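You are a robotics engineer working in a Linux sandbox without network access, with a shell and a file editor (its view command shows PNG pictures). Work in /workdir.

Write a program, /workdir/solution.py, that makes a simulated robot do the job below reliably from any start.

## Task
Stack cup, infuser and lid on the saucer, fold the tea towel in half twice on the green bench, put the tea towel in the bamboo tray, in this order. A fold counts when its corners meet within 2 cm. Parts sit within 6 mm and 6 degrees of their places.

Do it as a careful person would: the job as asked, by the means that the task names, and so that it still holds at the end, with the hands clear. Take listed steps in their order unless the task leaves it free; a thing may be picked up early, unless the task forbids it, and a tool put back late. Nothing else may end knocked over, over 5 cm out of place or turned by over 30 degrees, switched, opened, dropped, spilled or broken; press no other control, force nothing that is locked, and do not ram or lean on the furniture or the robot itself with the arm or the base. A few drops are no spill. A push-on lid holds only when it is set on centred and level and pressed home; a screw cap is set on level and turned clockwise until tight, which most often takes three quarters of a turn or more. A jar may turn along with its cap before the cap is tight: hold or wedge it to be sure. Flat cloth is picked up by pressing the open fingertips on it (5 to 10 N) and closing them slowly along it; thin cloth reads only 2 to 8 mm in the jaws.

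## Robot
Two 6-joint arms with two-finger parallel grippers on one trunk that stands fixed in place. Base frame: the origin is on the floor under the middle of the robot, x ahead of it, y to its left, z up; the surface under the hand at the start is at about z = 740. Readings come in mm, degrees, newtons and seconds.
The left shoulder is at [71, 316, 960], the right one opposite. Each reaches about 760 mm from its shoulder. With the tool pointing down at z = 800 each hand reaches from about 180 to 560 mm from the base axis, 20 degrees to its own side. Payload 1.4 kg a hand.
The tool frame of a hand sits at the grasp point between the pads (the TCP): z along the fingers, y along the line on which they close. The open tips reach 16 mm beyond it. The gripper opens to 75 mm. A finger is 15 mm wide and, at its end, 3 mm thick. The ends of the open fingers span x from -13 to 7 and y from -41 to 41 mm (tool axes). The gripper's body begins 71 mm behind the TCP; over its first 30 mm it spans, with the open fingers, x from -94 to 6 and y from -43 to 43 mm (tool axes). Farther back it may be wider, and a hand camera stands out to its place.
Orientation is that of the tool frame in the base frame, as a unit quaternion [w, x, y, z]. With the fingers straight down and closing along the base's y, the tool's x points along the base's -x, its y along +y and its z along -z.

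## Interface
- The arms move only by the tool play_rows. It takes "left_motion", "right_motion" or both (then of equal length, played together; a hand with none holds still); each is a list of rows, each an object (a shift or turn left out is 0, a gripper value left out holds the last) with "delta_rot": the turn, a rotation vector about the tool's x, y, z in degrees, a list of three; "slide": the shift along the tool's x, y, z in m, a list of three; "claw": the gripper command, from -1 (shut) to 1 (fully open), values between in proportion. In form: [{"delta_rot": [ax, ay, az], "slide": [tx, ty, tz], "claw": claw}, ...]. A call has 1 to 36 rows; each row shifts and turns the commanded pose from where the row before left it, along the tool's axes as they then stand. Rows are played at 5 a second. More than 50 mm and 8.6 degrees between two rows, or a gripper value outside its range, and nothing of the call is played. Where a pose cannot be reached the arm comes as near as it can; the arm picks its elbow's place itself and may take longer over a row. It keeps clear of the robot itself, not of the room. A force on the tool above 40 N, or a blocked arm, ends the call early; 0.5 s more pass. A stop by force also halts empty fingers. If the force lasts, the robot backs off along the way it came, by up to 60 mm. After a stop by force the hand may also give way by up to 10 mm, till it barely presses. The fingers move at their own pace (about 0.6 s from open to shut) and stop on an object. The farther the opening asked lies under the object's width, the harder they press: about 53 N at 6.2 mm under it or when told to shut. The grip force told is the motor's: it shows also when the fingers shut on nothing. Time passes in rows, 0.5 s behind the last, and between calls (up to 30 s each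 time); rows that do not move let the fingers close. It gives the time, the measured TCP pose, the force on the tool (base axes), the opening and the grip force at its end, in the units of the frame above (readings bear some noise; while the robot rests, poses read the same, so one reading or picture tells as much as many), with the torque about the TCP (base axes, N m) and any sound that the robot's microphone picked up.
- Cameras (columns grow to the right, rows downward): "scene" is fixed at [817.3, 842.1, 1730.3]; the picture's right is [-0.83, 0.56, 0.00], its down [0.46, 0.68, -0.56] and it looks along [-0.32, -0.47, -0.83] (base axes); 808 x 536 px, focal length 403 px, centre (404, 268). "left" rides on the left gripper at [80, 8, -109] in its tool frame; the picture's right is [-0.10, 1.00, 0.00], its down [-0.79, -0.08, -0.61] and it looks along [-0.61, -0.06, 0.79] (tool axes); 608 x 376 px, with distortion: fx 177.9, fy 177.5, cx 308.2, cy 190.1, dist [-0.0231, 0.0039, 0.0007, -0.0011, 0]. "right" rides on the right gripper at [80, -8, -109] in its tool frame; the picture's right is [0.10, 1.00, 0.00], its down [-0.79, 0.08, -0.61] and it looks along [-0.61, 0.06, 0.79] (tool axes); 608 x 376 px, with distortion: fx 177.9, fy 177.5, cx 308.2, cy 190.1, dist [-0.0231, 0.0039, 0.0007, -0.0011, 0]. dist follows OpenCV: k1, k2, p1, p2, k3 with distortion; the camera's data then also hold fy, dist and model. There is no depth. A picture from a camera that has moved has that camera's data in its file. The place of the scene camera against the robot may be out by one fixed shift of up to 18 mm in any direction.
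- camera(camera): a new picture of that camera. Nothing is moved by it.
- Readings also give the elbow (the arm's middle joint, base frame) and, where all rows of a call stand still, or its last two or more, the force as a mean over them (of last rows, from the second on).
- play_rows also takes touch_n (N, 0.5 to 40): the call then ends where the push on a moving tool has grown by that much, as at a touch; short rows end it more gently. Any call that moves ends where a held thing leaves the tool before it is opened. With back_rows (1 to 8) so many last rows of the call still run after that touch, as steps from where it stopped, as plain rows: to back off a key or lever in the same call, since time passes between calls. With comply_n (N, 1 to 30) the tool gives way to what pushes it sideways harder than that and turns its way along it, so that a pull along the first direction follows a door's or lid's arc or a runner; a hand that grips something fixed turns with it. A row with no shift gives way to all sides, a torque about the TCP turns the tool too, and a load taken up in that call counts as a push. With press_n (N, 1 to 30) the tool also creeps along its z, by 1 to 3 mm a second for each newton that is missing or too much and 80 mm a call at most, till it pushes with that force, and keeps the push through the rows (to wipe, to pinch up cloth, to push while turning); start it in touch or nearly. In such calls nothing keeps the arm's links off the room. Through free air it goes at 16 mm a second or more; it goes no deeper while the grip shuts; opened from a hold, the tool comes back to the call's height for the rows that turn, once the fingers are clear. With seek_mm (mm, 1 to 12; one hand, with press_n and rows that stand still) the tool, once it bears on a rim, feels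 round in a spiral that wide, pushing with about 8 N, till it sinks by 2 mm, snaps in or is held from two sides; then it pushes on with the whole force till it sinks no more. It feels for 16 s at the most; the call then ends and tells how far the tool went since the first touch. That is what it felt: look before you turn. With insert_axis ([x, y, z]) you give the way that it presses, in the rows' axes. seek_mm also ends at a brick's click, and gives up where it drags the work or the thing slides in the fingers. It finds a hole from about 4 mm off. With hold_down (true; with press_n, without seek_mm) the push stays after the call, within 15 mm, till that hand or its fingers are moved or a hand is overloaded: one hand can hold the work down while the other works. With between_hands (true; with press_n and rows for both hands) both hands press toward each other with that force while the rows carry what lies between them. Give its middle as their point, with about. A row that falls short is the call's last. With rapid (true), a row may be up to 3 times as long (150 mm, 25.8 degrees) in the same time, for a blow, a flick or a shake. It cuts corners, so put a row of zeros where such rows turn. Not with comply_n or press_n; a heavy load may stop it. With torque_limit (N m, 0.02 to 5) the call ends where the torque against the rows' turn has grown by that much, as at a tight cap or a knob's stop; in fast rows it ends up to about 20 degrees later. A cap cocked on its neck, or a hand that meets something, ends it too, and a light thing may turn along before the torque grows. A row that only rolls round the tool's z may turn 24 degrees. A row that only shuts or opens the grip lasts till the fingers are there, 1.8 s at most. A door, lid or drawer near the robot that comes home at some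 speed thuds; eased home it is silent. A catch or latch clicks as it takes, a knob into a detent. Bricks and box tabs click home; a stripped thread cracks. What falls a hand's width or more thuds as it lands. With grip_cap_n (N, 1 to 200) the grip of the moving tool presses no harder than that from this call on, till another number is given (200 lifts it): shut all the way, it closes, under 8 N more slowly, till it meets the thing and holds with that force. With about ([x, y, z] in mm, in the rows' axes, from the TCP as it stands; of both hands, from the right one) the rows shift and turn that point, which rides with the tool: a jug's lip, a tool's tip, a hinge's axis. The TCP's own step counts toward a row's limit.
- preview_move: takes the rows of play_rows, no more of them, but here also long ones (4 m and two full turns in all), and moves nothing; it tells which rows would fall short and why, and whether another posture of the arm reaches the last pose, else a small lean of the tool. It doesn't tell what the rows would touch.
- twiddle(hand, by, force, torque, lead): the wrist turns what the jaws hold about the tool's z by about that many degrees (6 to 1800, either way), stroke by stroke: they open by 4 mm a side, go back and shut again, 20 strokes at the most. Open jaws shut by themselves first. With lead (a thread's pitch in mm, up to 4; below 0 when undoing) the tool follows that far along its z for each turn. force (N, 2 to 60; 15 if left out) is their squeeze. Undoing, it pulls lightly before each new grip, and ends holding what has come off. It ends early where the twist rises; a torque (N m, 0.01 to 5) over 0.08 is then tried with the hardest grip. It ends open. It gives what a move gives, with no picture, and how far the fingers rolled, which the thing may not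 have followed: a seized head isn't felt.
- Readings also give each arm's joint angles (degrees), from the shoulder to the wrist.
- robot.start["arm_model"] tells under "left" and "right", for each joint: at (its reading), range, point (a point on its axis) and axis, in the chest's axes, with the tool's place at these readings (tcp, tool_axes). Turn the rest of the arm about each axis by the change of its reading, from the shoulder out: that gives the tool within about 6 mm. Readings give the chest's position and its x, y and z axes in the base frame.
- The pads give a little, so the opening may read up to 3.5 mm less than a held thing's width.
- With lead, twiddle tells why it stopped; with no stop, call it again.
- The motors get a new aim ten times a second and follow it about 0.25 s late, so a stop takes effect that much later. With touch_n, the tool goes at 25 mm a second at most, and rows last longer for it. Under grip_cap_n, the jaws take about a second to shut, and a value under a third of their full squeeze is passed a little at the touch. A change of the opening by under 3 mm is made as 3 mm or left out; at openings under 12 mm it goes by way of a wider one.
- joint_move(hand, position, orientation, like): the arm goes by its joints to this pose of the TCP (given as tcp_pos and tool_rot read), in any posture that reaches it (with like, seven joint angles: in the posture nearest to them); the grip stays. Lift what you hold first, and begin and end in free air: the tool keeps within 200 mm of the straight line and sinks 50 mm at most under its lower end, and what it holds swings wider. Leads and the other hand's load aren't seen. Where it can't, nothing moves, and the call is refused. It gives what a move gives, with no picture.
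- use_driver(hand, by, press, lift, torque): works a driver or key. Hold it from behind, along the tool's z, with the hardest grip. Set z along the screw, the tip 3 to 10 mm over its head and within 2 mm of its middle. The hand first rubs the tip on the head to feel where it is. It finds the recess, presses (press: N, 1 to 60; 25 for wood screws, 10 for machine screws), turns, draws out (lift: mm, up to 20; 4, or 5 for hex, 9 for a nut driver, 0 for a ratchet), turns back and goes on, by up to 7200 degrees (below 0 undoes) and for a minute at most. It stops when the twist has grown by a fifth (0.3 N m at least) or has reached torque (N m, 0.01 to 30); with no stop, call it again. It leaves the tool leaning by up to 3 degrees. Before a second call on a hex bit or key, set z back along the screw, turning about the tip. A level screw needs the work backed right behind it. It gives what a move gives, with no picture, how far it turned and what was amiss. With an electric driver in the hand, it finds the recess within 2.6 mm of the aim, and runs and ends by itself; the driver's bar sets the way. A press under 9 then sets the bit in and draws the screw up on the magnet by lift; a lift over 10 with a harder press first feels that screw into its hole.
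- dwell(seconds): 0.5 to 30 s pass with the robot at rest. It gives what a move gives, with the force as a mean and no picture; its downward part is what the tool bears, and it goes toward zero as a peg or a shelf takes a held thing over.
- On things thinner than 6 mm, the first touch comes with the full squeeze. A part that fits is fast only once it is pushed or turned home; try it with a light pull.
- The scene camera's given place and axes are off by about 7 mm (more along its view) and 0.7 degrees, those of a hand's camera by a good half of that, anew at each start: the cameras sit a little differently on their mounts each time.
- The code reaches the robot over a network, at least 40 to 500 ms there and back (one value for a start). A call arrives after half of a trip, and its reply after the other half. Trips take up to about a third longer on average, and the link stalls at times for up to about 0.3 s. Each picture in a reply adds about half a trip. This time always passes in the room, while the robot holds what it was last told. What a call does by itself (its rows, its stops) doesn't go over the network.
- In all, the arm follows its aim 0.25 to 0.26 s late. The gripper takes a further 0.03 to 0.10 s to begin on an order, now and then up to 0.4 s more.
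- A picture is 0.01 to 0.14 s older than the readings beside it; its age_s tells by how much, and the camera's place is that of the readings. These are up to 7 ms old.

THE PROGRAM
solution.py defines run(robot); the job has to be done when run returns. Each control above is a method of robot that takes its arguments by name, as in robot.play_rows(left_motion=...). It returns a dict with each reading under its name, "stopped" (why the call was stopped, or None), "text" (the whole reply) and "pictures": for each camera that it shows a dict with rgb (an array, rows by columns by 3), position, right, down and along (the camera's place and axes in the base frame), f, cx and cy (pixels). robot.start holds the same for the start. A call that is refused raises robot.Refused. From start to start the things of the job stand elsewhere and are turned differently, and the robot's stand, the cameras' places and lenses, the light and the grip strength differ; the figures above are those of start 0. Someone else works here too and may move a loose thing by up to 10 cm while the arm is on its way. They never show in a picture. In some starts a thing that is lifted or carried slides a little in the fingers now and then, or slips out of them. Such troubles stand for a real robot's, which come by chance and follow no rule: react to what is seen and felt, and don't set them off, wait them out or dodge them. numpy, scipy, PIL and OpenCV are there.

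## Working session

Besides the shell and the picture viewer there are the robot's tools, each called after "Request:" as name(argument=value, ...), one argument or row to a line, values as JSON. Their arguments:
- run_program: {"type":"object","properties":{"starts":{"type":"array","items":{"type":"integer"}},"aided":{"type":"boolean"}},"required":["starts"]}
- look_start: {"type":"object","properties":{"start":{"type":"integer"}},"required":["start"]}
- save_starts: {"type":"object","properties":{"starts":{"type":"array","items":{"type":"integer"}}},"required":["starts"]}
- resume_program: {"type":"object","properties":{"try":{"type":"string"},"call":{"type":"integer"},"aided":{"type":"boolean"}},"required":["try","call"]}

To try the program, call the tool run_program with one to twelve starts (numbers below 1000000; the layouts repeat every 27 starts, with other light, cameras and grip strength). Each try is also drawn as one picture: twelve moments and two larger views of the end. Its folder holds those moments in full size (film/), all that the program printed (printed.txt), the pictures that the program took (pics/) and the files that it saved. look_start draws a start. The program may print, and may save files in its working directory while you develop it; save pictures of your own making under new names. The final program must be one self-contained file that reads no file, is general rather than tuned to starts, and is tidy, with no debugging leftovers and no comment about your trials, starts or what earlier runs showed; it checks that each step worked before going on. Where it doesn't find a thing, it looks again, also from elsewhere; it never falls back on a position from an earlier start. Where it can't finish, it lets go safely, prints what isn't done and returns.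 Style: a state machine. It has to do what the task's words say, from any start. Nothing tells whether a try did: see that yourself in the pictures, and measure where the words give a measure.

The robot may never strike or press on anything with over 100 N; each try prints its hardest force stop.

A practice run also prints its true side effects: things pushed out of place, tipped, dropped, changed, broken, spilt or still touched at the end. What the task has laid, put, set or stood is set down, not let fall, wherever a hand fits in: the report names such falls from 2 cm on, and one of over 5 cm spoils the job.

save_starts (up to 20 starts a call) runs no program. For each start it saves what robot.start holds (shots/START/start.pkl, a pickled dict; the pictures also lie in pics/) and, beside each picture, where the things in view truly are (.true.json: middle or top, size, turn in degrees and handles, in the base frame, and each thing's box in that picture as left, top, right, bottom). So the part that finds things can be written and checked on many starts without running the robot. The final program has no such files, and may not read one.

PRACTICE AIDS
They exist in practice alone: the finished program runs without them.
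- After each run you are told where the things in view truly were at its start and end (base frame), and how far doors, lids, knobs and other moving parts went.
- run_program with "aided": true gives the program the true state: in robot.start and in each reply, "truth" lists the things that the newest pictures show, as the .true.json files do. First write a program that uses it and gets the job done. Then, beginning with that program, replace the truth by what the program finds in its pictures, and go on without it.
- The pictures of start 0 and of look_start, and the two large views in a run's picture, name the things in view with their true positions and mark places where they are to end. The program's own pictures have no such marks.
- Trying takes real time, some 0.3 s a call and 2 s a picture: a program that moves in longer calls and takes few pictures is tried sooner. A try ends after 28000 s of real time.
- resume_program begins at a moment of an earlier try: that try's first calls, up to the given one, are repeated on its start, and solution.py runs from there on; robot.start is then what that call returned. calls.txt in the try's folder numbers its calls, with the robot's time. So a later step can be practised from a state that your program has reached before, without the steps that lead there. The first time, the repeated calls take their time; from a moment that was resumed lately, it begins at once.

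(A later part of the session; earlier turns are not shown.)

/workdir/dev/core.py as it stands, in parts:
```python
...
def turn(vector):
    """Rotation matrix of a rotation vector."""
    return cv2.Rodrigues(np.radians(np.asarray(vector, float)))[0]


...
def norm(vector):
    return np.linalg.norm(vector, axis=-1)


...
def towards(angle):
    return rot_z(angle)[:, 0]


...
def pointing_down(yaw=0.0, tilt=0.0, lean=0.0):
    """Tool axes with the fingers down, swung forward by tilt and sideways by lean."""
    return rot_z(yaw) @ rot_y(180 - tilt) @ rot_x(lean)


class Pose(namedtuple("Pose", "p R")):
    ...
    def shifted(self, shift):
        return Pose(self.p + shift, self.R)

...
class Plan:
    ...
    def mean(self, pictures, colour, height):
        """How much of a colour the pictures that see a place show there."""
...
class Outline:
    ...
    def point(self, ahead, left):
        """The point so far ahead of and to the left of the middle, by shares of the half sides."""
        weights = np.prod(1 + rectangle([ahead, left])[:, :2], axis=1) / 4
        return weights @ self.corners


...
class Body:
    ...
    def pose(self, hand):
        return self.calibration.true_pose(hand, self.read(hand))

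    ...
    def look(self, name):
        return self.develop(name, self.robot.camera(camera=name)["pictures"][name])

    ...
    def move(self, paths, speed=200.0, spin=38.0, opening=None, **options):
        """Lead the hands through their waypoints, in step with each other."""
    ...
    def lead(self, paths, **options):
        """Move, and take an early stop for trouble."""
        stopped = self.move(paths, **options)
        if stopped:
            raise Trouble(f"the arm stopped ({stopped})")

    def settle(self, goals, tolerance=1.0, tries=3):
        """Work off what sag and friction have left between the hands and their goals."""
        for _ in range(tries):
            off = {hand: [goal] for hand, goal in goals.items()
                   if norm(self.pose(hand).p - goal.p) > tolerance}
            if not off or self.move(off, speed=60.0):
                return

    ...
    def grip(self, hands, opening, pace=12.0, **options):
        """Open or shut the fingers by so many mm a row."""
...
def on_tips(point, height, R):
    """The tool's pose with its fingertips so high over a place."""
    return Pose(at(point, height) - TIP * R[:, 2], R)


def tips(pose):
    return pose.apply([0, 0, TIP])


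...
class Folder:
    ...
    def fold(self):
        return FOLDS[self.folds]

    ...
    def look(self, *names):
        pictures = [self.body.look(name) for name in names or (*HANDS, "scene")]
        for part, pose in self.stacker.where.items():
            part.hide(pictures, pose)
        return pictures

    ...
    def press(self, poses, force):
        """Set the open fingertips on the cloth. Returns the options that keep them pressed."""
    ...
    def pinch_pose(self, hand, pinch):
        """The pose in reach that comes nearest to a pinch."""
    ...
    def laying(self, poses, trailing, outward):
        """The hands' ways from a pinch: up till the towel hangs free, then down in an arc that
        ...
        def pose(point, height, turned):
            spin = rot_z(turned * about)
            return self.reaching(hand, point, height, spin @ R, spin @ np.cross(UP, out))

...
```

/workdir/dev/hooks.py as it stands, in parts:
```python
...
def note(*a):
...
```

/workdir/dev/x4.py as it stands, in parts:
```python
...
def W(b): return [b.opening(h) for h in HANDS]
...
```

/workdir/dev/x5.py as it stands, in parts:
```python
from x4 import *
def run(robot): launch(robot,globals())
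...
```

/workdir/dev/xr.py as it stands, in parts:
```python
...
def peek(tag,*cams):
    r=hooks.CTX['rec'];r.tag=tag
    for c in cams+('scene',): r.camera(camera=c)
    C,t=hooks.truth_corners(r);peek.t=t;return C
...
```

```bash
cd /workdir; sed -i 's/^from x4 import \*/from x1 import mis,retreat\nfrom x4 import */' dev/x5.py; cat /tmp/t.py; python3 /tmp/t.py 083,084 ls pinched,hang,drag 6
```

```text
# t RUNS cam tags cols [zoom]: hand crops by tag
import sys,glob;sys.path.insert(0,'/workdir/dev')
from tutil import *
ims=[];z=len(sys.argv)>5
for run in sys.argv[1].split(','):
    d=pickle.load(open(sorted(glob.glob(f'/workdir/runs/{run}*/data.pkl'),key=len)[0],'rb'))
    for p in d['pics']:
        if p['cam'][0] not in sys.argv[2] or p['tag'] not in sys.argv[3].split(','): continue
        im=np.clip(np.array(p['rgb'])*1.3,0,255).astype(np.uint8)
        if p['cam']=='scene':
            t=tr(p['truth']).get('tea towel') if p['truth'] else None;c=Picture(p,campose(p)).project(np.array([t['centre']]))[0].astype(int) if t else np.array([400,268])
            im=np.pad(im,((100,100),(100,100),(0,0)))[c[1]+45:c[1]+155,c[0]+25:c[0]+175]
        else: im=im[::-1,::-1][150:282,210:390] if z else im[::-1,::-1][120:340,150:450]
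        im=cv2.resize(np.ascontiguousarray(im),(300,220),interpolation=cv2.INTER_CUBIC)
        cv2.putText(im,f"{run} {p['cam'][0]}{p['call']} {p['tag']}",(5,14),0,.45,(255,255,0),1);ims.append(im)
grid(ims,int(sys.argv[4]))
```

View /tmp/a.png

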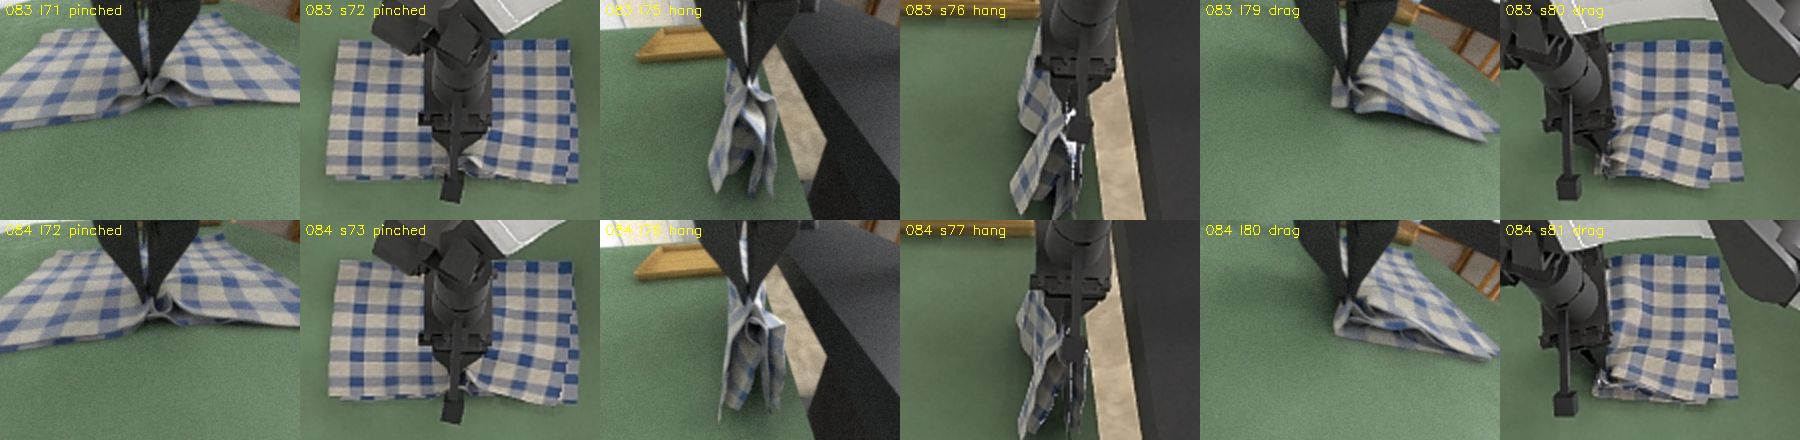

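```bash
cd /workdir
cat > dev/queue.txt <<'E'
dict(run='070_start17',call=60,do='f2b',Wd=74,F=16,pace=6)
dict(run='070_start17',call=60,do='f2b',Wd=74,F=8,pace=6,ino=22)
E
```

```text
(no output)
```

Request:
resume_program(
  try="070_start17",
  call=60,
  aided=true,
)

```text
start 17: the program ran to its end; ended at 102 s after 24 calls; force stops 0; side effects: tea towel is still touched; picture: runs/085_start17/film.png
truly, at the start (base frame, mm): saucer middle [460.0, 343.0, 748.0], turned -80.0 degrees; infuser cup middle [242.0, 377.0, 776.0], turned 62.0 degrees; steel infuser middle [599.0, 383.0, 769.0], turned 141.0 degrees; cup lid middle [731.0, 358.0, 755.0], turned 56.0 degrees; tea towel middle [378.0, -3.0, 741.0], its own corners [[230.0, -234.0, 741.0], [540.0, -228.0, 741.0], [529.0, 230.0, 741.0], [215.0, 221.0, 743.0]], 99% lying open; green bench top [545.0, 0.0, 740.0], turned -90.0 degrees; linen tray top [395.0, -370.0, 745.0], turned -90.0 degrees; bamboo tray middle [395.0, -370.0, 755.0], turned -90.0 degrees
truly, at the end (base frame, mm): saucer middle [460.0, 343.0, 748.0], turned -80.0 degrees; infuser cup middle [242.0, 377.0, 776.0], turned 62.0 degrees; steel infuser middle [599.0, 383.0, 769.0], turned 141.0 degrees; cup lid middle [731.0, 358.0, 755.0], turned 56.0 degrees; tea towel middle [412.0, -7.0, 748.0], its own corners [[297.0, 81.0, 742.0], [332.0, 87.0, 742.0], [341.0, 86.0, 741.0], [330.0, 97.0, 748.0]], 27% lying open; green bench top [545.0, 0.0, 740.0], turned -90.0 degrees; linen tray top [395.0, -370.0, 745.0], turned -90.0 degrees; bamboo tray middle [395.0, -370.0, 755.0], turned -90.0 degrees
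VARIANT dict(run='070_start17',call=60,do='f2b',Wd=74,F=16,pace=6)
-0.0/0.4 h 0.0/0.0
72 stagger [-9,-13] w [3.0, 8.1] moved bottom [22,-25] top [41,-29]
hang z [4,34,35,37]
off 82 [3.0, 2.7] outer[11,-11,-7] inner[35,6,0] x[-33,2,11,0] y[-16,-10,-11,0] gap 44 785.0
```

Request:
resume_program(
  try="070_start17",
  call=60,
  aided=true,
)

```text
start 17: the program ran to its end; ended at 99 s after 25 calls; force stops 0; side effects: none; picture: runs/086_start17/film.png
truly, at the start (base frame, mm): saucer middle [460.0, 343.0, 748.0], turned -80.0 degrees; infuser cup middle [242.0, 377.0, 776.0], turned 62.0 degrees; steel infuser middle [599.0, 383.0, 769.0], turned 141.0 degrees; cup lid middle [731.0, 358.0, 755.0], turned 56.0 degrees; tea towel middle [378.0, -3.0, 741.0], its own corners [[230.0, -234.0, 741.0], [540.0, -228.0, 741.0], [529.0, 230.0, 741.0], [215.0, 221.0, 743.0]], 99% lying open; green bench top [545.0, 0.0, 740.0], turned -90.0 degrees; linen tray top [395.0, -370.0, 745.0], turned -90.0 degrees; bamboo tray middle [395.0, -370.0, 755.0], turned -90.0 degrees
truly, at the end (base frame, mm): saucer middle [460.0, 343.0, 748.0], turned -80.0 degrees; infuser cup middle [242.0, 377.0, 776.0], turned 62.0 degrees; steel infuser middle [599.0, 383.0, 769.0], turned 141.0 degrees; cup lid middle [731.0, 358.0, 755.0], turned 56.0 degrees; tea towel middle [385.0, -20.0, 750.0], its own corners [[292.0, 40.0, 741.0], [304.0, 29.0, 741.0], [323.0, 94.0, 741.0], [336.0, 111.0, 743.0]], 31% lying open; green bench top [545.0, 0.0, 740.0], turned -90.0 degrees; linen tray top [395.0, -370.0, 745.0], turned -90.0 degrees; bamboo tray middle [395.0, -370.0, 755.0], turned -90.0 degrees
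VARIANT dict(run='070_start17',call=60,do='f2b',Wd=74,F=8,pace=6,ino=22)
-0.7/-0.1 -0.3/-0.0 h -0.5/0.0
73 stagger [-9,-13] w [9.6, 2.7] moved bottom [24,-17] top [28,-24]
hang z [1,1,16,35]
off 83 [9.3, 2.7] outer[-13,-17,-2] inner[12,-11,0] x[-44,-32,-13,0] y[-71,-82,-17,0] gap 88 778.0
```

```bash
cd /workdir; python3 /tmp/t.py 085,086 ls pinched,hang,off 6
```

```text
(no output)
```

View /tmp/a.png

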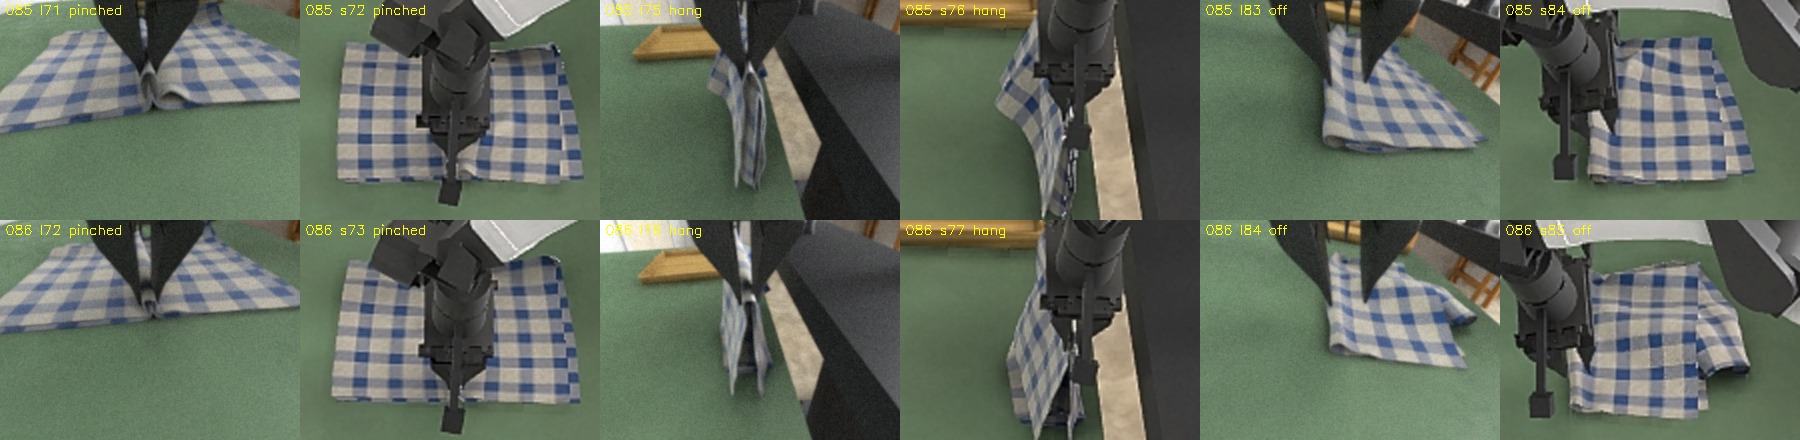

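```bash
cd /workdir
cat >> dev/x5.py <<'E'
def ridge(b,f,ins=25,tilt=22,F=8,Wd=48,lifts=(40,80,120),inward=0.2,u=None,ltilt=30,h=8,lw=74,lay=True,cams=('left',),lean=0,ino=None):
    f.folds=1;o=f.towel;wd=o.widths.mean();pin=Pinch(0,2*ins/wd-1,90,tilt);Y=np.cross(UP,o.ahead)
    P={'right':f.pinch_pose('right',pin)};C0=peek('before');pl,pr_=f.look(*HANDS);ol=o.fit([pl],'cloth',1.0,4.0)
    P['right']=on_tips(o.fit([pr_],'cloth',1.0,4.0).point(0,pin.left),0,P['right'].R)
    b.move({'left':[on_tips(ol.point(0,1.3),110,pointing_down(o.yaw-90,35))],'right':[P['right'].shifted(30*UP)]},opening=Wd)
    pr=f.press(P,F);b.grip(['right'],0,10,**pr);C=peek('pinched',*cams);print('w',W(b),'moved bottom',I((C-C0)[[0,1],:2]),'top',I((C-C0)[[3,2],:2]))
    G=on_tips(tips(b.pose('right')),0,P['right'].R)
    for z in lifts:
        b.move({'right':[on_tips(tips(G)+inward*z*Y,z,turn(-lean*z/lifts[-1]*o.ahead)@G.R)]},speed=80);C=peek('lift',*cams);print(z,len(b.robot.log),'moved bottom',I((C-C0)[[0,1]]),'top',I((C-C0)[[3,2]]))
    f.ol=ol;f.G=G;note('lifted')
E
cat > dev/queue.txt <<'E'
dict(run='070_start17',call=60,do='f2b',Wd=48,F=10,ino=95,ins=20,tilt=28)
dict(run='070_start17',call=60,do='ridge',lifts=(30,60,90,120,160))
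E
```

```text
(no output)
```

Request:
resume_program(
  try="070_start17",
  call=60,
  aided=true,
)

```text
start 17: the program ran to its end; ended at 98 s after 26 calls; force stops 0; side effects: none; picture: runs/087_start17/film.png
truly, at the start (base frame, mm): saucer middle [460.0, 343.0, 748.0], turned -80.0 degrees; infuser cup middle [242.0, 377.0, 776.0], turned 62.0 degrees; steel infuser middle [599.0, 383.0, 769.0], turned 141.0 degrees; cup lid middle [731.0, 358.0, 755.0], turned 56.0 degrees; tea towel middle [378.0, -3.0, 741.0], its own corners [[230.0, -234.0, 741.0], [540.0, -228.0, 741.0], [529.0, 230.0, 741.0], [215.0, 221.0, 743.0]], 99% lying open; green bench top [545.0, 0.0, 740.0], turned -90.0 degrees; linen tray top [395.0, -370.0, 745.0], turned -90.0 degrees; bamboo tray middle [395.0, -370.0, 755.0], turned -90.0 degrees
truly, at the end (base frame, mm): saucer middle [460.0, 343.0, 748.0], turned -80.0 degrees; infuser cup middle [242.0, 377.0, 776.0], turned 62.0 degrees; steel infuser middle [599.0, 383.0, 769.0], turned 141.0 degrees; cup lid middle [731.0, 358.0, 755.0], turned 56.0 degrees; tea towel middle [378.0, -40.0, 750.0], its own corners [[261.0, 34.0, 747.0], [420.0, -74.0, 741.0], [322.0, 78.0, 746.0], [324.0, 94.0, 743.0]], 30% lying open; green bench top [545.0, 0.0, 740.0], turned -90.0 degrees; linen tray top [395.0, -370.0, 745.0], turned -90.0 degrees; bamboo tray middle [395.0, -370.0, 755.0], turned -90.0 degrees
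VARIANT dict(run='070_start17',call=60,do='f2b',Wd=48,F=10,ino=95,ins=20,tilt=28)
-0.6/0.2 -0.3/0.2 h -0.5/0.0
74 stagger [-9,-13] w [1.8, 2.4] moved bottom [18,-4] top [21,-17]
hang z [1,1,9,14]
off 84 [1.8, 2.4] outer[-2,-16,3] inner[159,-108,-6] x[-63,96,-2,0] y[-60,-168,-16,0] gap 194 773.0
```

Request:
resume_program(
  try="070_start17",
  call=60,
  aided=true,
)

```text
start 17: the program ran to its end; ended at 87 s after 26 calls; force stops 0; side effects: tea towel is still touched; picture: runs/088_start17/film.png
truly, at the start (base frame, mm): saucer middle [460.0, 343.0, 748.0], turned -80.0 degrees; infuser cup middle [242.0, 377.0, 776.0], turned 62.0 degrees; steel infuser middle [599.0, 383.0, 769.0], turned 141.0 degrees; cup lid middle [731.0, 358.0, 755.0], turned 56.0 degrees; tea towel middle [378.0, -3.0, 741.0], its own corners [[230.0, -234.0, 741.0], [540.0, -228.0, 741.0], [529.0, 230.0, 741.0], [215.0, 221.0, 743.0]], 99% lying open; green bench top [545.0, 0.0, 740.0], turned -90.0 degrees; linen tray top [395.0, -370.0, 745.0], turned -90.0 degrees; bamboo tray middle [395.0, -370.0, 755.0], turned -90.0 degrees
truly, at the end (base frame, mm): saucer middle [460.0, 343.0, 748.0], turned -80.0 degrees; infuser cup middle [242.0, 377.0, 776.0], turned 62.0 degrees; steel infuser middle [599.0, 383.0, 769.0], turned 141.0 degrees; cup lid middle [731.0, 358.0, 755.0], turned 56.0 degrees; tea towel middle [448.0, -31.0, 798.0], its own corners [[324.0, -3.0, 741.0], [569.0, 20.0, 741.0], [567.0, -6.0, 742.0], [331.0, 8.0, 745.0]], 23% lying open; green bench top [545.0, 0.0, 740.0], turned -90.0 degrees; bamboo tray middle [395.0, -370.0, 755.0], turned -90.0 degrees
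VARIANT dict(run='070_start17',call=60,do='ridge',lifts=(30,60,90,120,160))
w [48.3, 1.8] moved bottom [[-1,-9],[2,-7]] top [[0,-11],[0,-9]]
30 74 moved bottom [[-1,-8,0],[2,-8,0]] top [[0,-10,0],[-1,-10,0]]
60 77 moved bottom [[1,-19,0],[0,-14,0]] top [[1,-21,0],[-2,-17,0]]
90 80 moved bottom [[3,-35,0],[-3,-28,0]] top [[3,-36,0],[-7,-32,0]]
120 83 moved bottom [[11,-63,0],[-11,-50,0]] top [[10,-63,0],[-18,-60,0]]
160 86 moved bottom [[40,-104,0],[-29,-95,0]] top [[38,-101,0],[-44,-113,-1]]
```

```bash
cd /workdir; python3 /tmp/t.py 087,088 ls pinched,hang,off,lift 6
```

```text
(no output)
```

View /tmp/a.png

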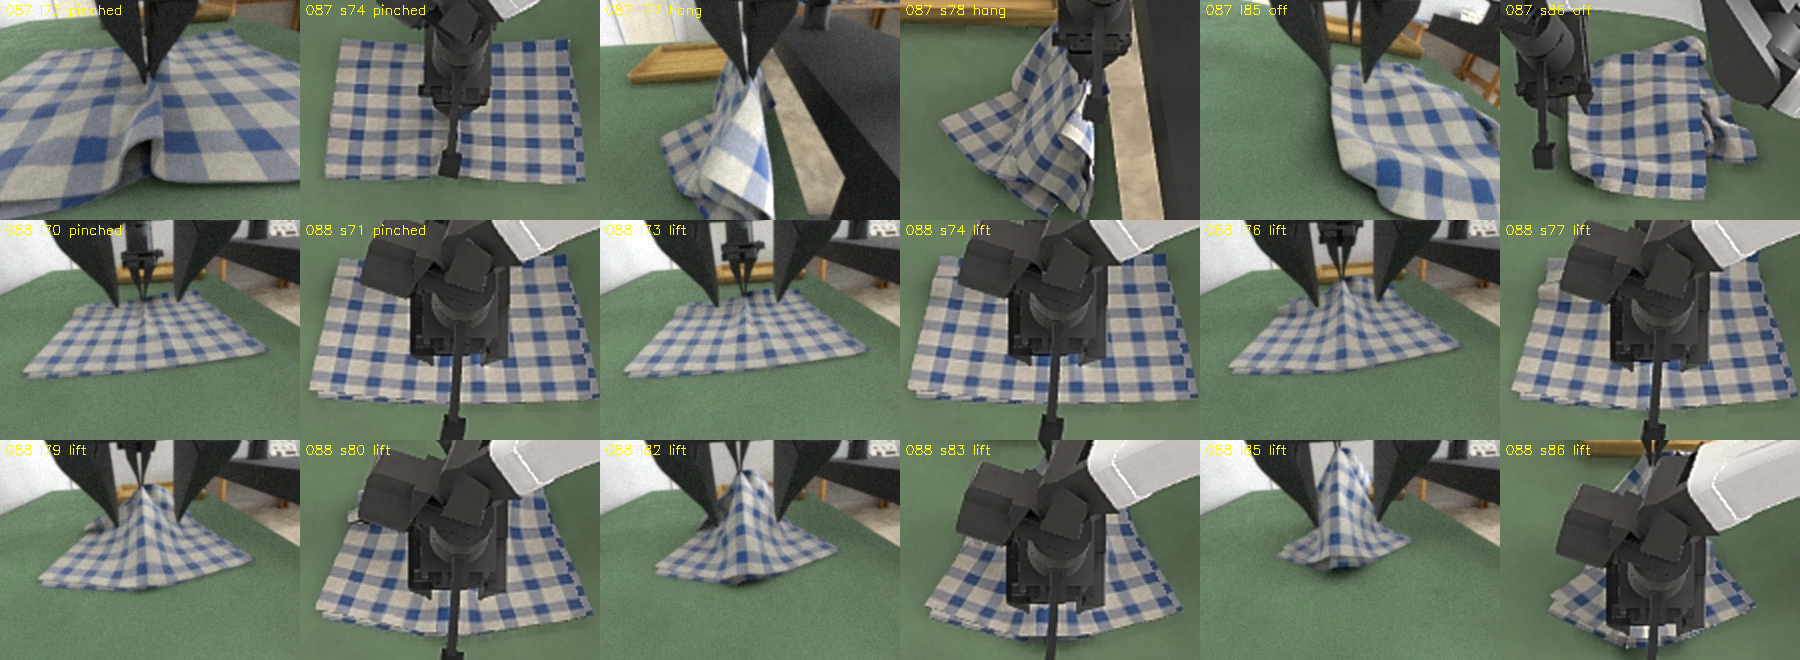

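```bash
cd /workdir
cat >> dev/x5.py <<'E'
def face(b,f,run=70,z=12,ltilt=40,lw=74,cams=('left',),pace=8,lay=True,ino=35,dx=0):
    o=f.towel;Y=np.cross(UP,o.ahead);T=tips(b.pose('right'));C0=peek('ready')
    P=on_tips(T+run*Y+dx*o.ahead,z,pointing_down(o.yaw-90,ltilt))
    b.move({'left':[P.shifted(110*Y+25*UP)]},opening=lw);peek('before',*cams)
    b.move({'left':[P.shifted(45*Y)]},speed=80);peek('before',*cams);b.move({'left':[P]},speed=60);b.settle({'left':P});peek('astride',*cams)
    b.grip(['left'],0,pace);C=peek('closed',*cams);print(len(b.robot.log),'w',W(b),'moved bottom',I((C-C0)[[0,1]]),'top',I((C-C0)[[3,2]]),'tips',I(tips(b.pose('left'))-T));note('closed')
    if lay: level_out(b,f,cams=cams)
def level_out(b,f,cams=('left',),more=0,z=175):
    o=f.towel;Y=np.cross(UP,o.ahead);L,T=b.pose('left'),b.pose('right');d=tips(L)-tips(T);slope=np.degrees(np.arcsin(-d[2]/norm(d)));span=norm(d)+more
    ax=o.ahead;path={h:[] for h in HANDS};ltilt=np.degrees(np.arccos(-L.R[2,2]));mid=(tips(L)+tips(T))/2
    for t in (.33,.66,1):
        a=np.radians(slope*(1-t));top=tips(T)[2]-740+(z-(tips(T)[2]-740))*t
        path['left'].append(on_tips(mid+span/2*np.cos(a)*Y,top-span*np.sin(a),pointing_down(o.yaw-90,ltilt+(12-ltilt)*t)))
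        path['right'].append(on_tips(mid-span/2*np.cos(a)*Y,top,T.R))
    b.lead(path,speed=100);C=peek('hang',*cams);print('hang',len(b.robot.log),round(span),W(b),I(C-tips(b.pose('left'))))
    core.FOLDS=(core.FOLDS[0],Fold(towards(0),8,dict(left=30,right=30)));f.folds=1
    f.grasps={h:on_tips(tips(b.pose(h)),0,b.pose(h).R) for h in HANDS};paths=f.laying(f.grasps,1,0)
    b.lead({h:p[2:-2] for h,p in paths.items()},speed=120);b.lead({h:p[-2:] for h,p in paths.items()},speed=70);peek('drag',*cams)
    b.grip(HANDS,30);b.move({h:[b.pose(h).shifted(6*f.fold.way+55*UP)] for h in HANDS},speed=150);print('off',len(b.robot.log),mis(f,peek('off',*cams)),peek.t['top_z']);f.folds=2;note('off')
def rf(b,f,r={},**k): ridge(b,f,**r);face(b,f,**k)
E
cat > dev/queue.txt <<'E'
dict(run='070_start17',call=60,do='rf',r=dict(lifts=(160,),inward=.3,F=12),run_=0)
E
sed -i 's/def face(b,f,run=70/def face(b,f,out=75/; s/T+run\*Y/T+out*Y/' dev/x5.py; sed -i 's/,run_=0//' dev/queue.txt
```

```text
(no output)
```

Request:
resume_program(
  try="070_start17",
  call=60,
  aided=true,
)

```text
start 17: the program ran to its end; ended at 124 s after 41 calls; force stops 0; side effects: none; picture: runs/089_start17/film.png
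truly, at the start (base frame, mm): saucer middle [460.0, 343.0, 748.0], turned -80.0 degrees; infuser cup middle [242.0, 377.0, 776.0], turned 62.0 degrees; steel infuser middle [599.0, 383.0, 769.0], turned 141.0 degrees; cup lid middle [731.0, 358.0, 755.0], turned 56.0 degrees; tea towel middle [378.0, -3.0, 741.0], its own corners [[230.0, -234.0, 741.0], [540.0, -228.0, 741.0], [529.0, 230.0, 741.0], [215.0, 221.0, 743.0]], 99% lying open; green bench top [545.0, 0.0, 740.0], turned -90.0 degrees; linen tray top [395.0, -370.0, 745.0], turned -90.0 degrees; bamboo tray middle [395.0, -370.0, 755.0], turned -90.0 degrees
truly, at the end (base frame, mm): saucer middle [460.0, 343.0, 748.0], turned -80.0 degrees; infuser cup middle [242.0, 377.0, 776.0], turned 62.0 degrees; steel infuser middle [599.0, 383.0, 769.0], turned 141.0 degrees; cup lid middle [731.0, 358.0, 755.0], turned 56.0 degrees; tea towel middle [415.0, 25.0, 749.0], its own corners [[341.0, 143.0, 744.0], [392.0, 132.0, 741.0], [357.0, 58.0, 743.0], [362.0, 74.0, 750.0]], 27% lying open; green bench top [545.0, 0.0, 740.0], turned -90.0 degrees; bamboo tray middle [395.0, -370.0, 755.0], turned -90.0 degrees
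VARIANT dict(run='070_start17',call=60,do='rf',r=dict(lifts=(160,),inward=.3,F=12))
w [48.3, 1.8] moved bottom [[1,-18],[0,-13]] top [[0,-18],[0,-13]]
160 74 moved bottom [[16,-74,0],[-13,-61,0]] top [[27,-68,0],[-28,-67,0]]
90 w [6.9, 1.8] moved bottom [[31,2,0],[-33,4,0]] top [[47,3,0],[-38,7,1]] tips [-2,75,-142]
hang 93 160 [6.6, 1.8] [[3,57,-121],[-9,71,-89],[1,-14,-103],[-33,-6,-83]]
off 99 outer[-5,-16,-7] inner[51,-11,-3] x[-21,30,-5,0] y[69,58,-16,0] gap 86 773.0
```

```bash
cd /workdir; python3 /tmp/t.py 089 ls before,astride,closed,hang,drag,off 5
```

```text
(no output)
```

View /tmp/a.png

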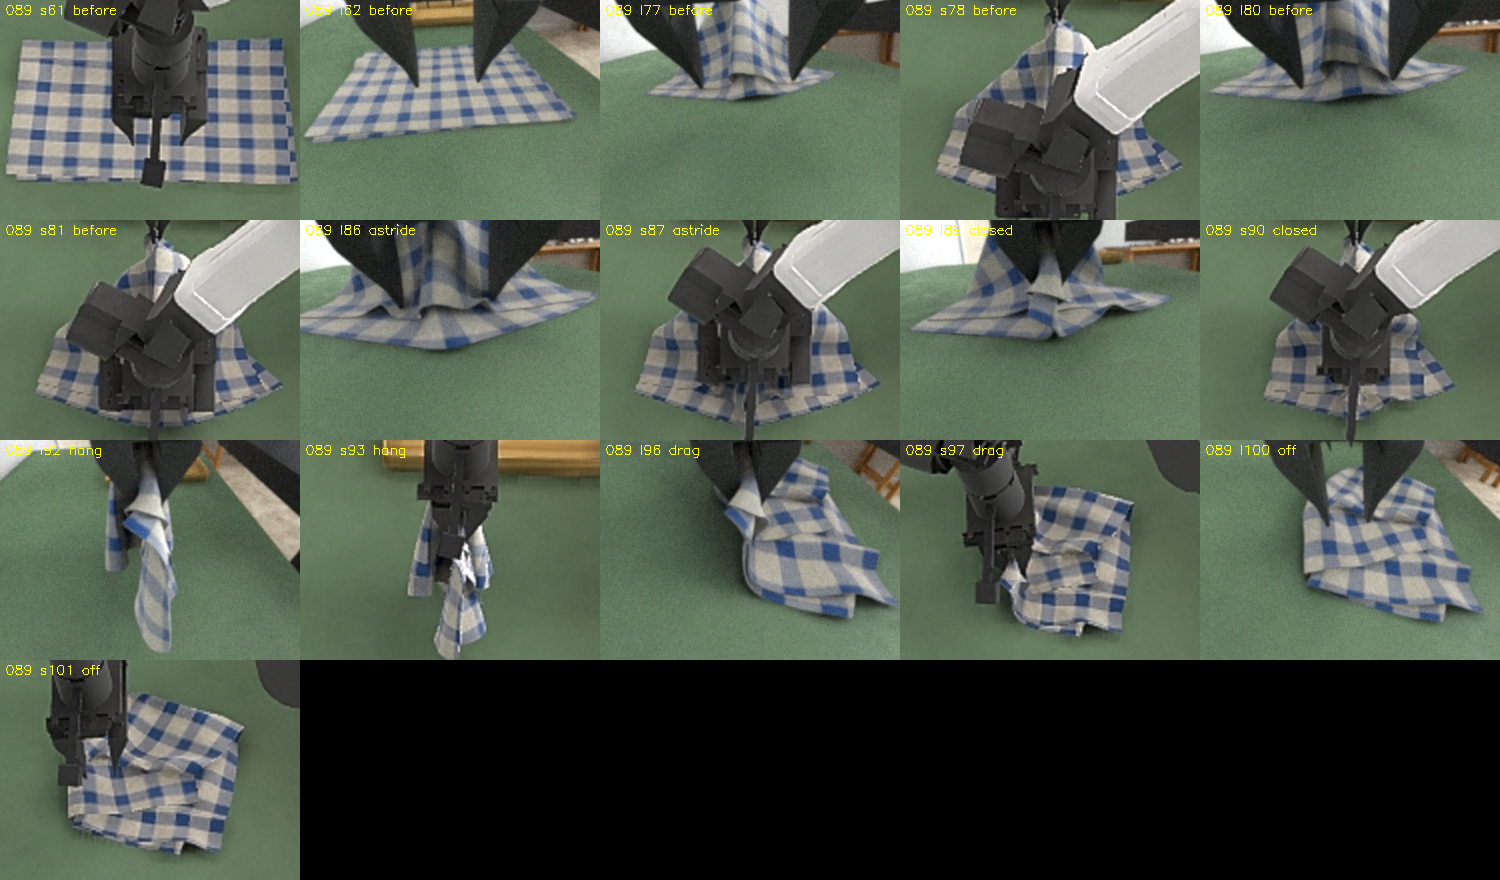

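```bash
cd /workdir
cat > dev/queue.txt <<'E'
dict(run='070_start17',call=60,do='rf',r=dict(lifts=(160,),inward=.3,F=10,ins=13),out=105)
E
```

```text
(no output)
```

Request:
resume_program(
  try="070_start17",
  call=60,
  aided=true,
)

```text
start 17: the program ran to its end; ended at 117 s after 38 calls; force stops 0; side effects: none; picture: runs/090_start17/film.png
truly, at the start (base frame, mm): saucer middle [460.0, 343.0, 748.0], turned -80.0 degrees; infuser cup middle [242.0, 377.0, 776.0], turned 62.0 degrees; steel infuser middle [599.0, 383.0, 769.0], turned 141.0 degrees; cup lid middle [731.0, 358.0, 755.0], turned 56.0 degrees; tea towel middle [378.0, -3.0, 741.0], its own corners [[230.0, -234.0, 741.0], [540.0, -228.0, 741.0], [529.0, 230.0, 741.0], [215.0, 221.0, 743.0]], 99% lying open; green bench top [545.0, 0.0, 740.0], turned -90.0 degrees; linen tray top [395.0, -370.0, 745.0], turned -90.0 degrees; bamboo tray middle [395.0, -370.0, 755.0], turned -90.0 degrees
truly, at the end (base frame, mm): saucer middle [460.0, 343.0, 748.0], turned -80.0 degrees; infuser cup middle [242.0, 377.0, 776.0], turned 62.0 degrees; steel infuser middle [599.0, 383.0, 769.0], turned 141.0 degrees; cup lid middle [731.0, 358.0, 755.0], turned 56.0 degrees; tea towel middle [400.0, -4.0, 756.0], its own corners [[327.0, 46.0, 741.0], [405.0, 27.0, 741.0], [356.0, 79.0, 741.0], [371.0, 98.0, 743.0]], 24% lying open; green bench top [545.0, 0.0, 740.0], turned -90.0 degrees; linen tray top [395.0, -370.0, 745.0], turned -90.0 degrees; bamboo tray middle [395.0, -370.0, 755.0], turned -90.0 degrees
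VARIANT dict(run='070_start17',call=60,do='rf',r=dict(lifts=(160,),inward=.3,F=10,ins=13),out=105)
w [48.3, 3.0] moved bottom [[0,-11],[1,-9]] top [[0,-11],[0,-10]]
160 74 moved bottom [[30,-67,0],[-25,-73,0]] top [[26,-64,0],[-30,-77,0]]
87 w [8.7, 2.7] moved bottom [[30,14,0],[-26,5,0]] top [[37,14,-1],[-25,7,0]] tips [-1,105,-140]
hang 90 176 [8.7, 2.7] [[-57,-26,-173],[46,-16,-173],[2,-10,-113],[-20,-1,-97]]
off 96 outer[-15,-19,-3] inner[78,-19,0] x[-44,34,-15,0] y[-52,-71,-19,0] gap 80 789.0
```

```bash
cd /workdir; python3 /tmp/t.py 090 ls before,astride,closed,hang,drag,off 5
```

```text
(no output)
```

View /tmp/a.png

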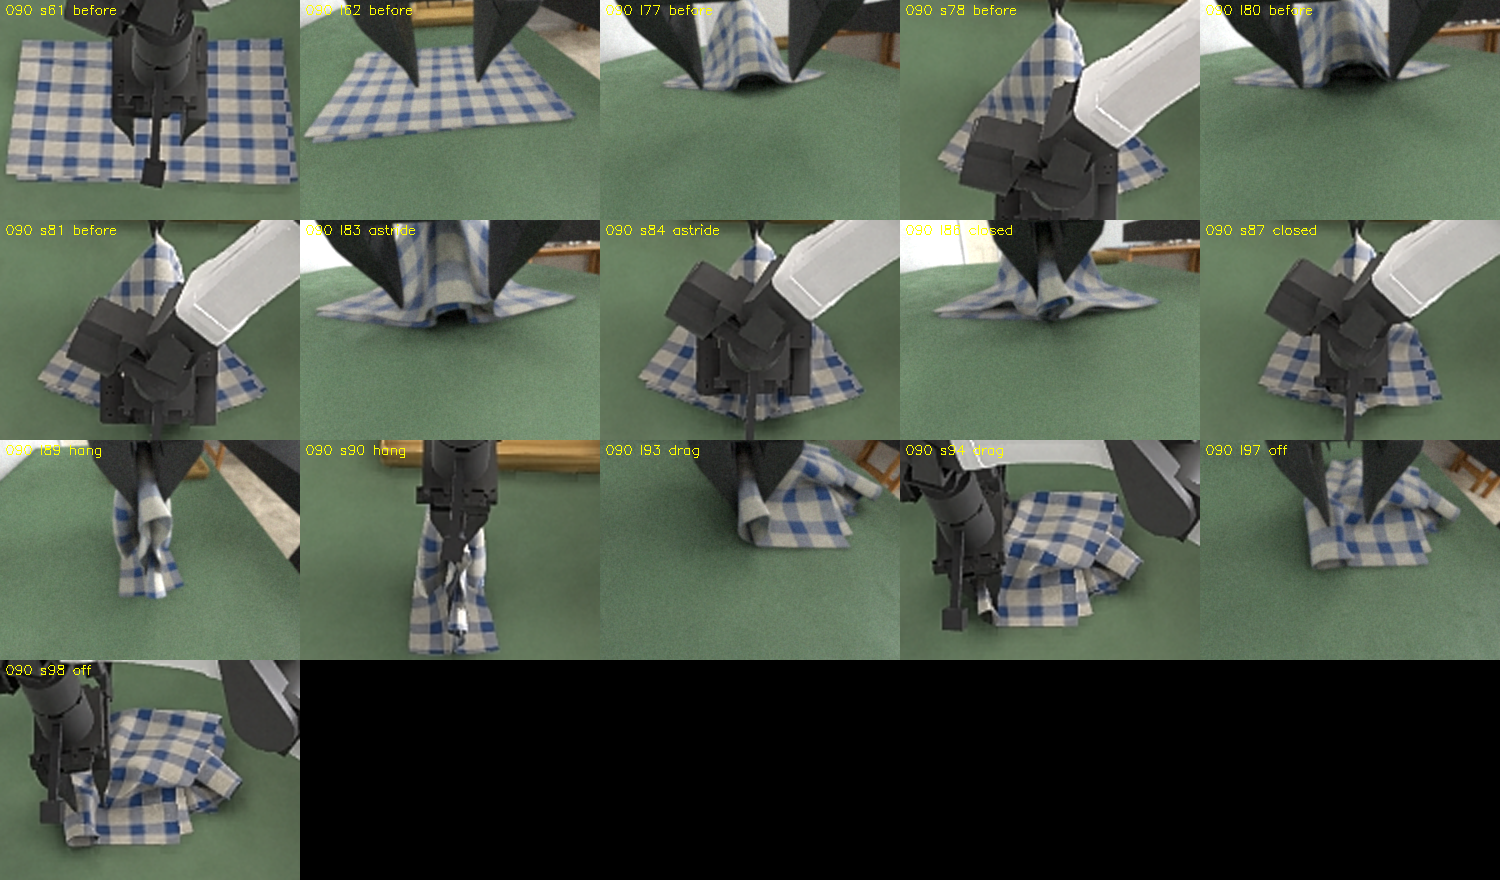

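```bash
cd /workdir
cat runs/070_start17/notes.txt | cut -c1-220 | head -40; grep -n "FINGER\b\|FINGER_\|^TIP" src/*.py | head
```

```text
[10 7] towel [380,-3] yaw 1.5 d[310,310] w[460,458] || err [[-1,-4],[-1,-1],[-1,-1],[4,1]] top 752.0
[10 7] tray [396,-371] yaw -0.1 d[300,299] w[223,223]
[10 7] slide [77.1,0.0,0.0] 21
[18 17] pressed [-0.1,1.3,3.9] [-0.3,-0.3,1.7]
[19 19] slid [78.8,4.4,4.6] [78.1,-4.7,1.0]
[25 23] towel [455,-3] yaw 1.8 d[317,317] w[455,452] || err [[-2,-4],[0,3],[0,-2],[-2,-2]] top 743.0
[25 23] tray [396,-371] yaw 0.0 d[299,299] w[223,223]
[25 23] skew left 0 0
[25 23] skew right 0 0
[29 27] easing [0.6,0.0] [0.8,0.4,-0.0,2.2,5.4,8.7,10.9,10.9,10.9] [1.0,25.6,47.3,41.4,19.4,4.1,5.1,5.1,5.1]
[32 27] towel [456,-2] yaw 1.6 d[315,316] w[453,459] || err [[0,1],[0,-1],[0,1],[-1,1]] top 743.0
[32 27] aim [333.8,-4.7,740.0] [579.4,0.9,740.0]
[38 36] pressed [0.2,0.7,4.3] [4.5,1.8,3.0]
[42 44] PINCHED [2.4,1.8] [-2.8,1.1] [462,-1] yaw 2.5 d[314,319] w[419,417] || err [[0,0],[-1,1],[3,-1],[0,2]] top 757.0
[44 44] easing [0.6,0.0] [0.8,0.4,0.1,2.3,5.5,8.8,11.0,11.0,11.0] [5.2,25.7,47.3,41.5,19.5,4.2,5.2,5.2,5.2]
[45 49] top [2.4,1.8]
[47 54] down [327.3,-105.1,746.7] [582.3,-99.0,747.7]
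[54 60] towel [450,-5] yaw 1.4 d[321,329] w[230,227] || HALF [-9,-8,-4] [-13,8,-2] at [[294,109],[612,107]] top 755.0
[54 60] tray [397,-371] yaw -0.0 d[299,299] w[223,223]
[54 60] FOLDED [450,-5] yaw 1.4 d[321,329] w[230,227]  || HALF [-9,-8,-4] [-13,8,-2] at [[294,109],[612,107]] top 755.0
[54 60] skew left 0 0
[54 60] skew right 0 0
[57 65] easing [1.0,0.0] [-0.5,-0.3,-0.0,5.6,13.9,22.2,23.1,23.1,13.9] [0.5,0.3,0.0,5.6,13.9,22.2,23.1,23.1,18.5]
[60 65] towel [451,-4] yaw 1.5 d[324,332] w[228,227] || HALF [-9,-8,-4] [-13,8,-2] at [[294,109],[612,107]] top 755.0
[60 65] aim [449.7,74.6,740.0] [453.4,-92.5,740.0]
[65 72] pressed [-0.7,-0.3,2.3] [-0.7,-0.2,2.9]
[70 81] PINCHED [6.9,3.0] [2.4,2.3] [454,-3] yaw 1.0 d[290,292] w[210,232] || HALF [-11,-6,-4] [-9,5,-2] at [[319,108],[595,109]] top 766.0
[71 81] easing [1.0,0.0] [-0.5,-0.2,0.1,5.6,13.9,22.2,23.1,23.1,13.9] [0.5,0.2,-0.1,5.5,13.8,22.1,23.0,23.0,18.4]
[72 86] top [2.4,2.7]
[74 90] down [459.8,70.8,749.9] [466.5,-88.1,747.6]
[81 97] towel [390,-8] yaw -0.8 d[160,174] w[223,248] || GAP 56.6 [[-29,-13,-3],[14,6,4],[24,7,-3],[-8,-1,2]] at [331,109,744] top 768.0
[81 97] tray [398,-372] yaw 0.0 d[299,299] w[223,224]
[81 97] FOLDED [390,-8] yaw -0.8 d[160,174] w[223,248]  || GAP 56.6 [[-29,-13,-3],[14,6,4],[24,7,-3],[-8,-1,2]] at [331,109,744] top 768.0
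src/a_geometry.py:126:TIP = 16.0
src/a_geometry.py:132:FINGER_BALLS = np.array([[-2, 2, 8, 8], [-9, 4, -12, 15], [-18, 10, -36, 22], [-26, 12, -55, 26]])
src/a_geometry.py:136:TOOL_BALLS = 2 * len(FINGER_BALLS) + len(HAND_BALLS)
src/a_geometry.py:191:    finger = FINGER_BALLS + [0, opening / 2, 0, 0]
src/b_pictures.py:6:FINGER_OUTER = np.array([[5.5, 21.7, -41.1], [5.5, 8.3, -9.1], [5.5, 3.0, 16.0], [5.5, 0.8, 16.0]])
src/b_pictures.py:7:FINGER_INNER = np.array([[-12.5, 0.0, 8.9], [-36.5, 0.0, -31.1]])
src/b_pictures.py:8:FINGER_HULL = np.array([[6, 0, 16], [6, 4, 16], [-9, 0, 16], [6, 0, -64], [6, 30, -60],
src/b_pictures.py:144:            self.hide((FINGER_HULL + [0, opening / 2, 0]) * [1, side, 1], 2, mount)
src/b_pictures.py:349:        for a, b in (*zip(FINGER_OUTER, FINGER_OUTER[1:]), FINGER_INNER):
src/e_body.py:31:    some = balls(hand, pose, opening)[0 if fingers else 2 * len(FINGER_BALLS):TOOL_BALLS + 3]
```

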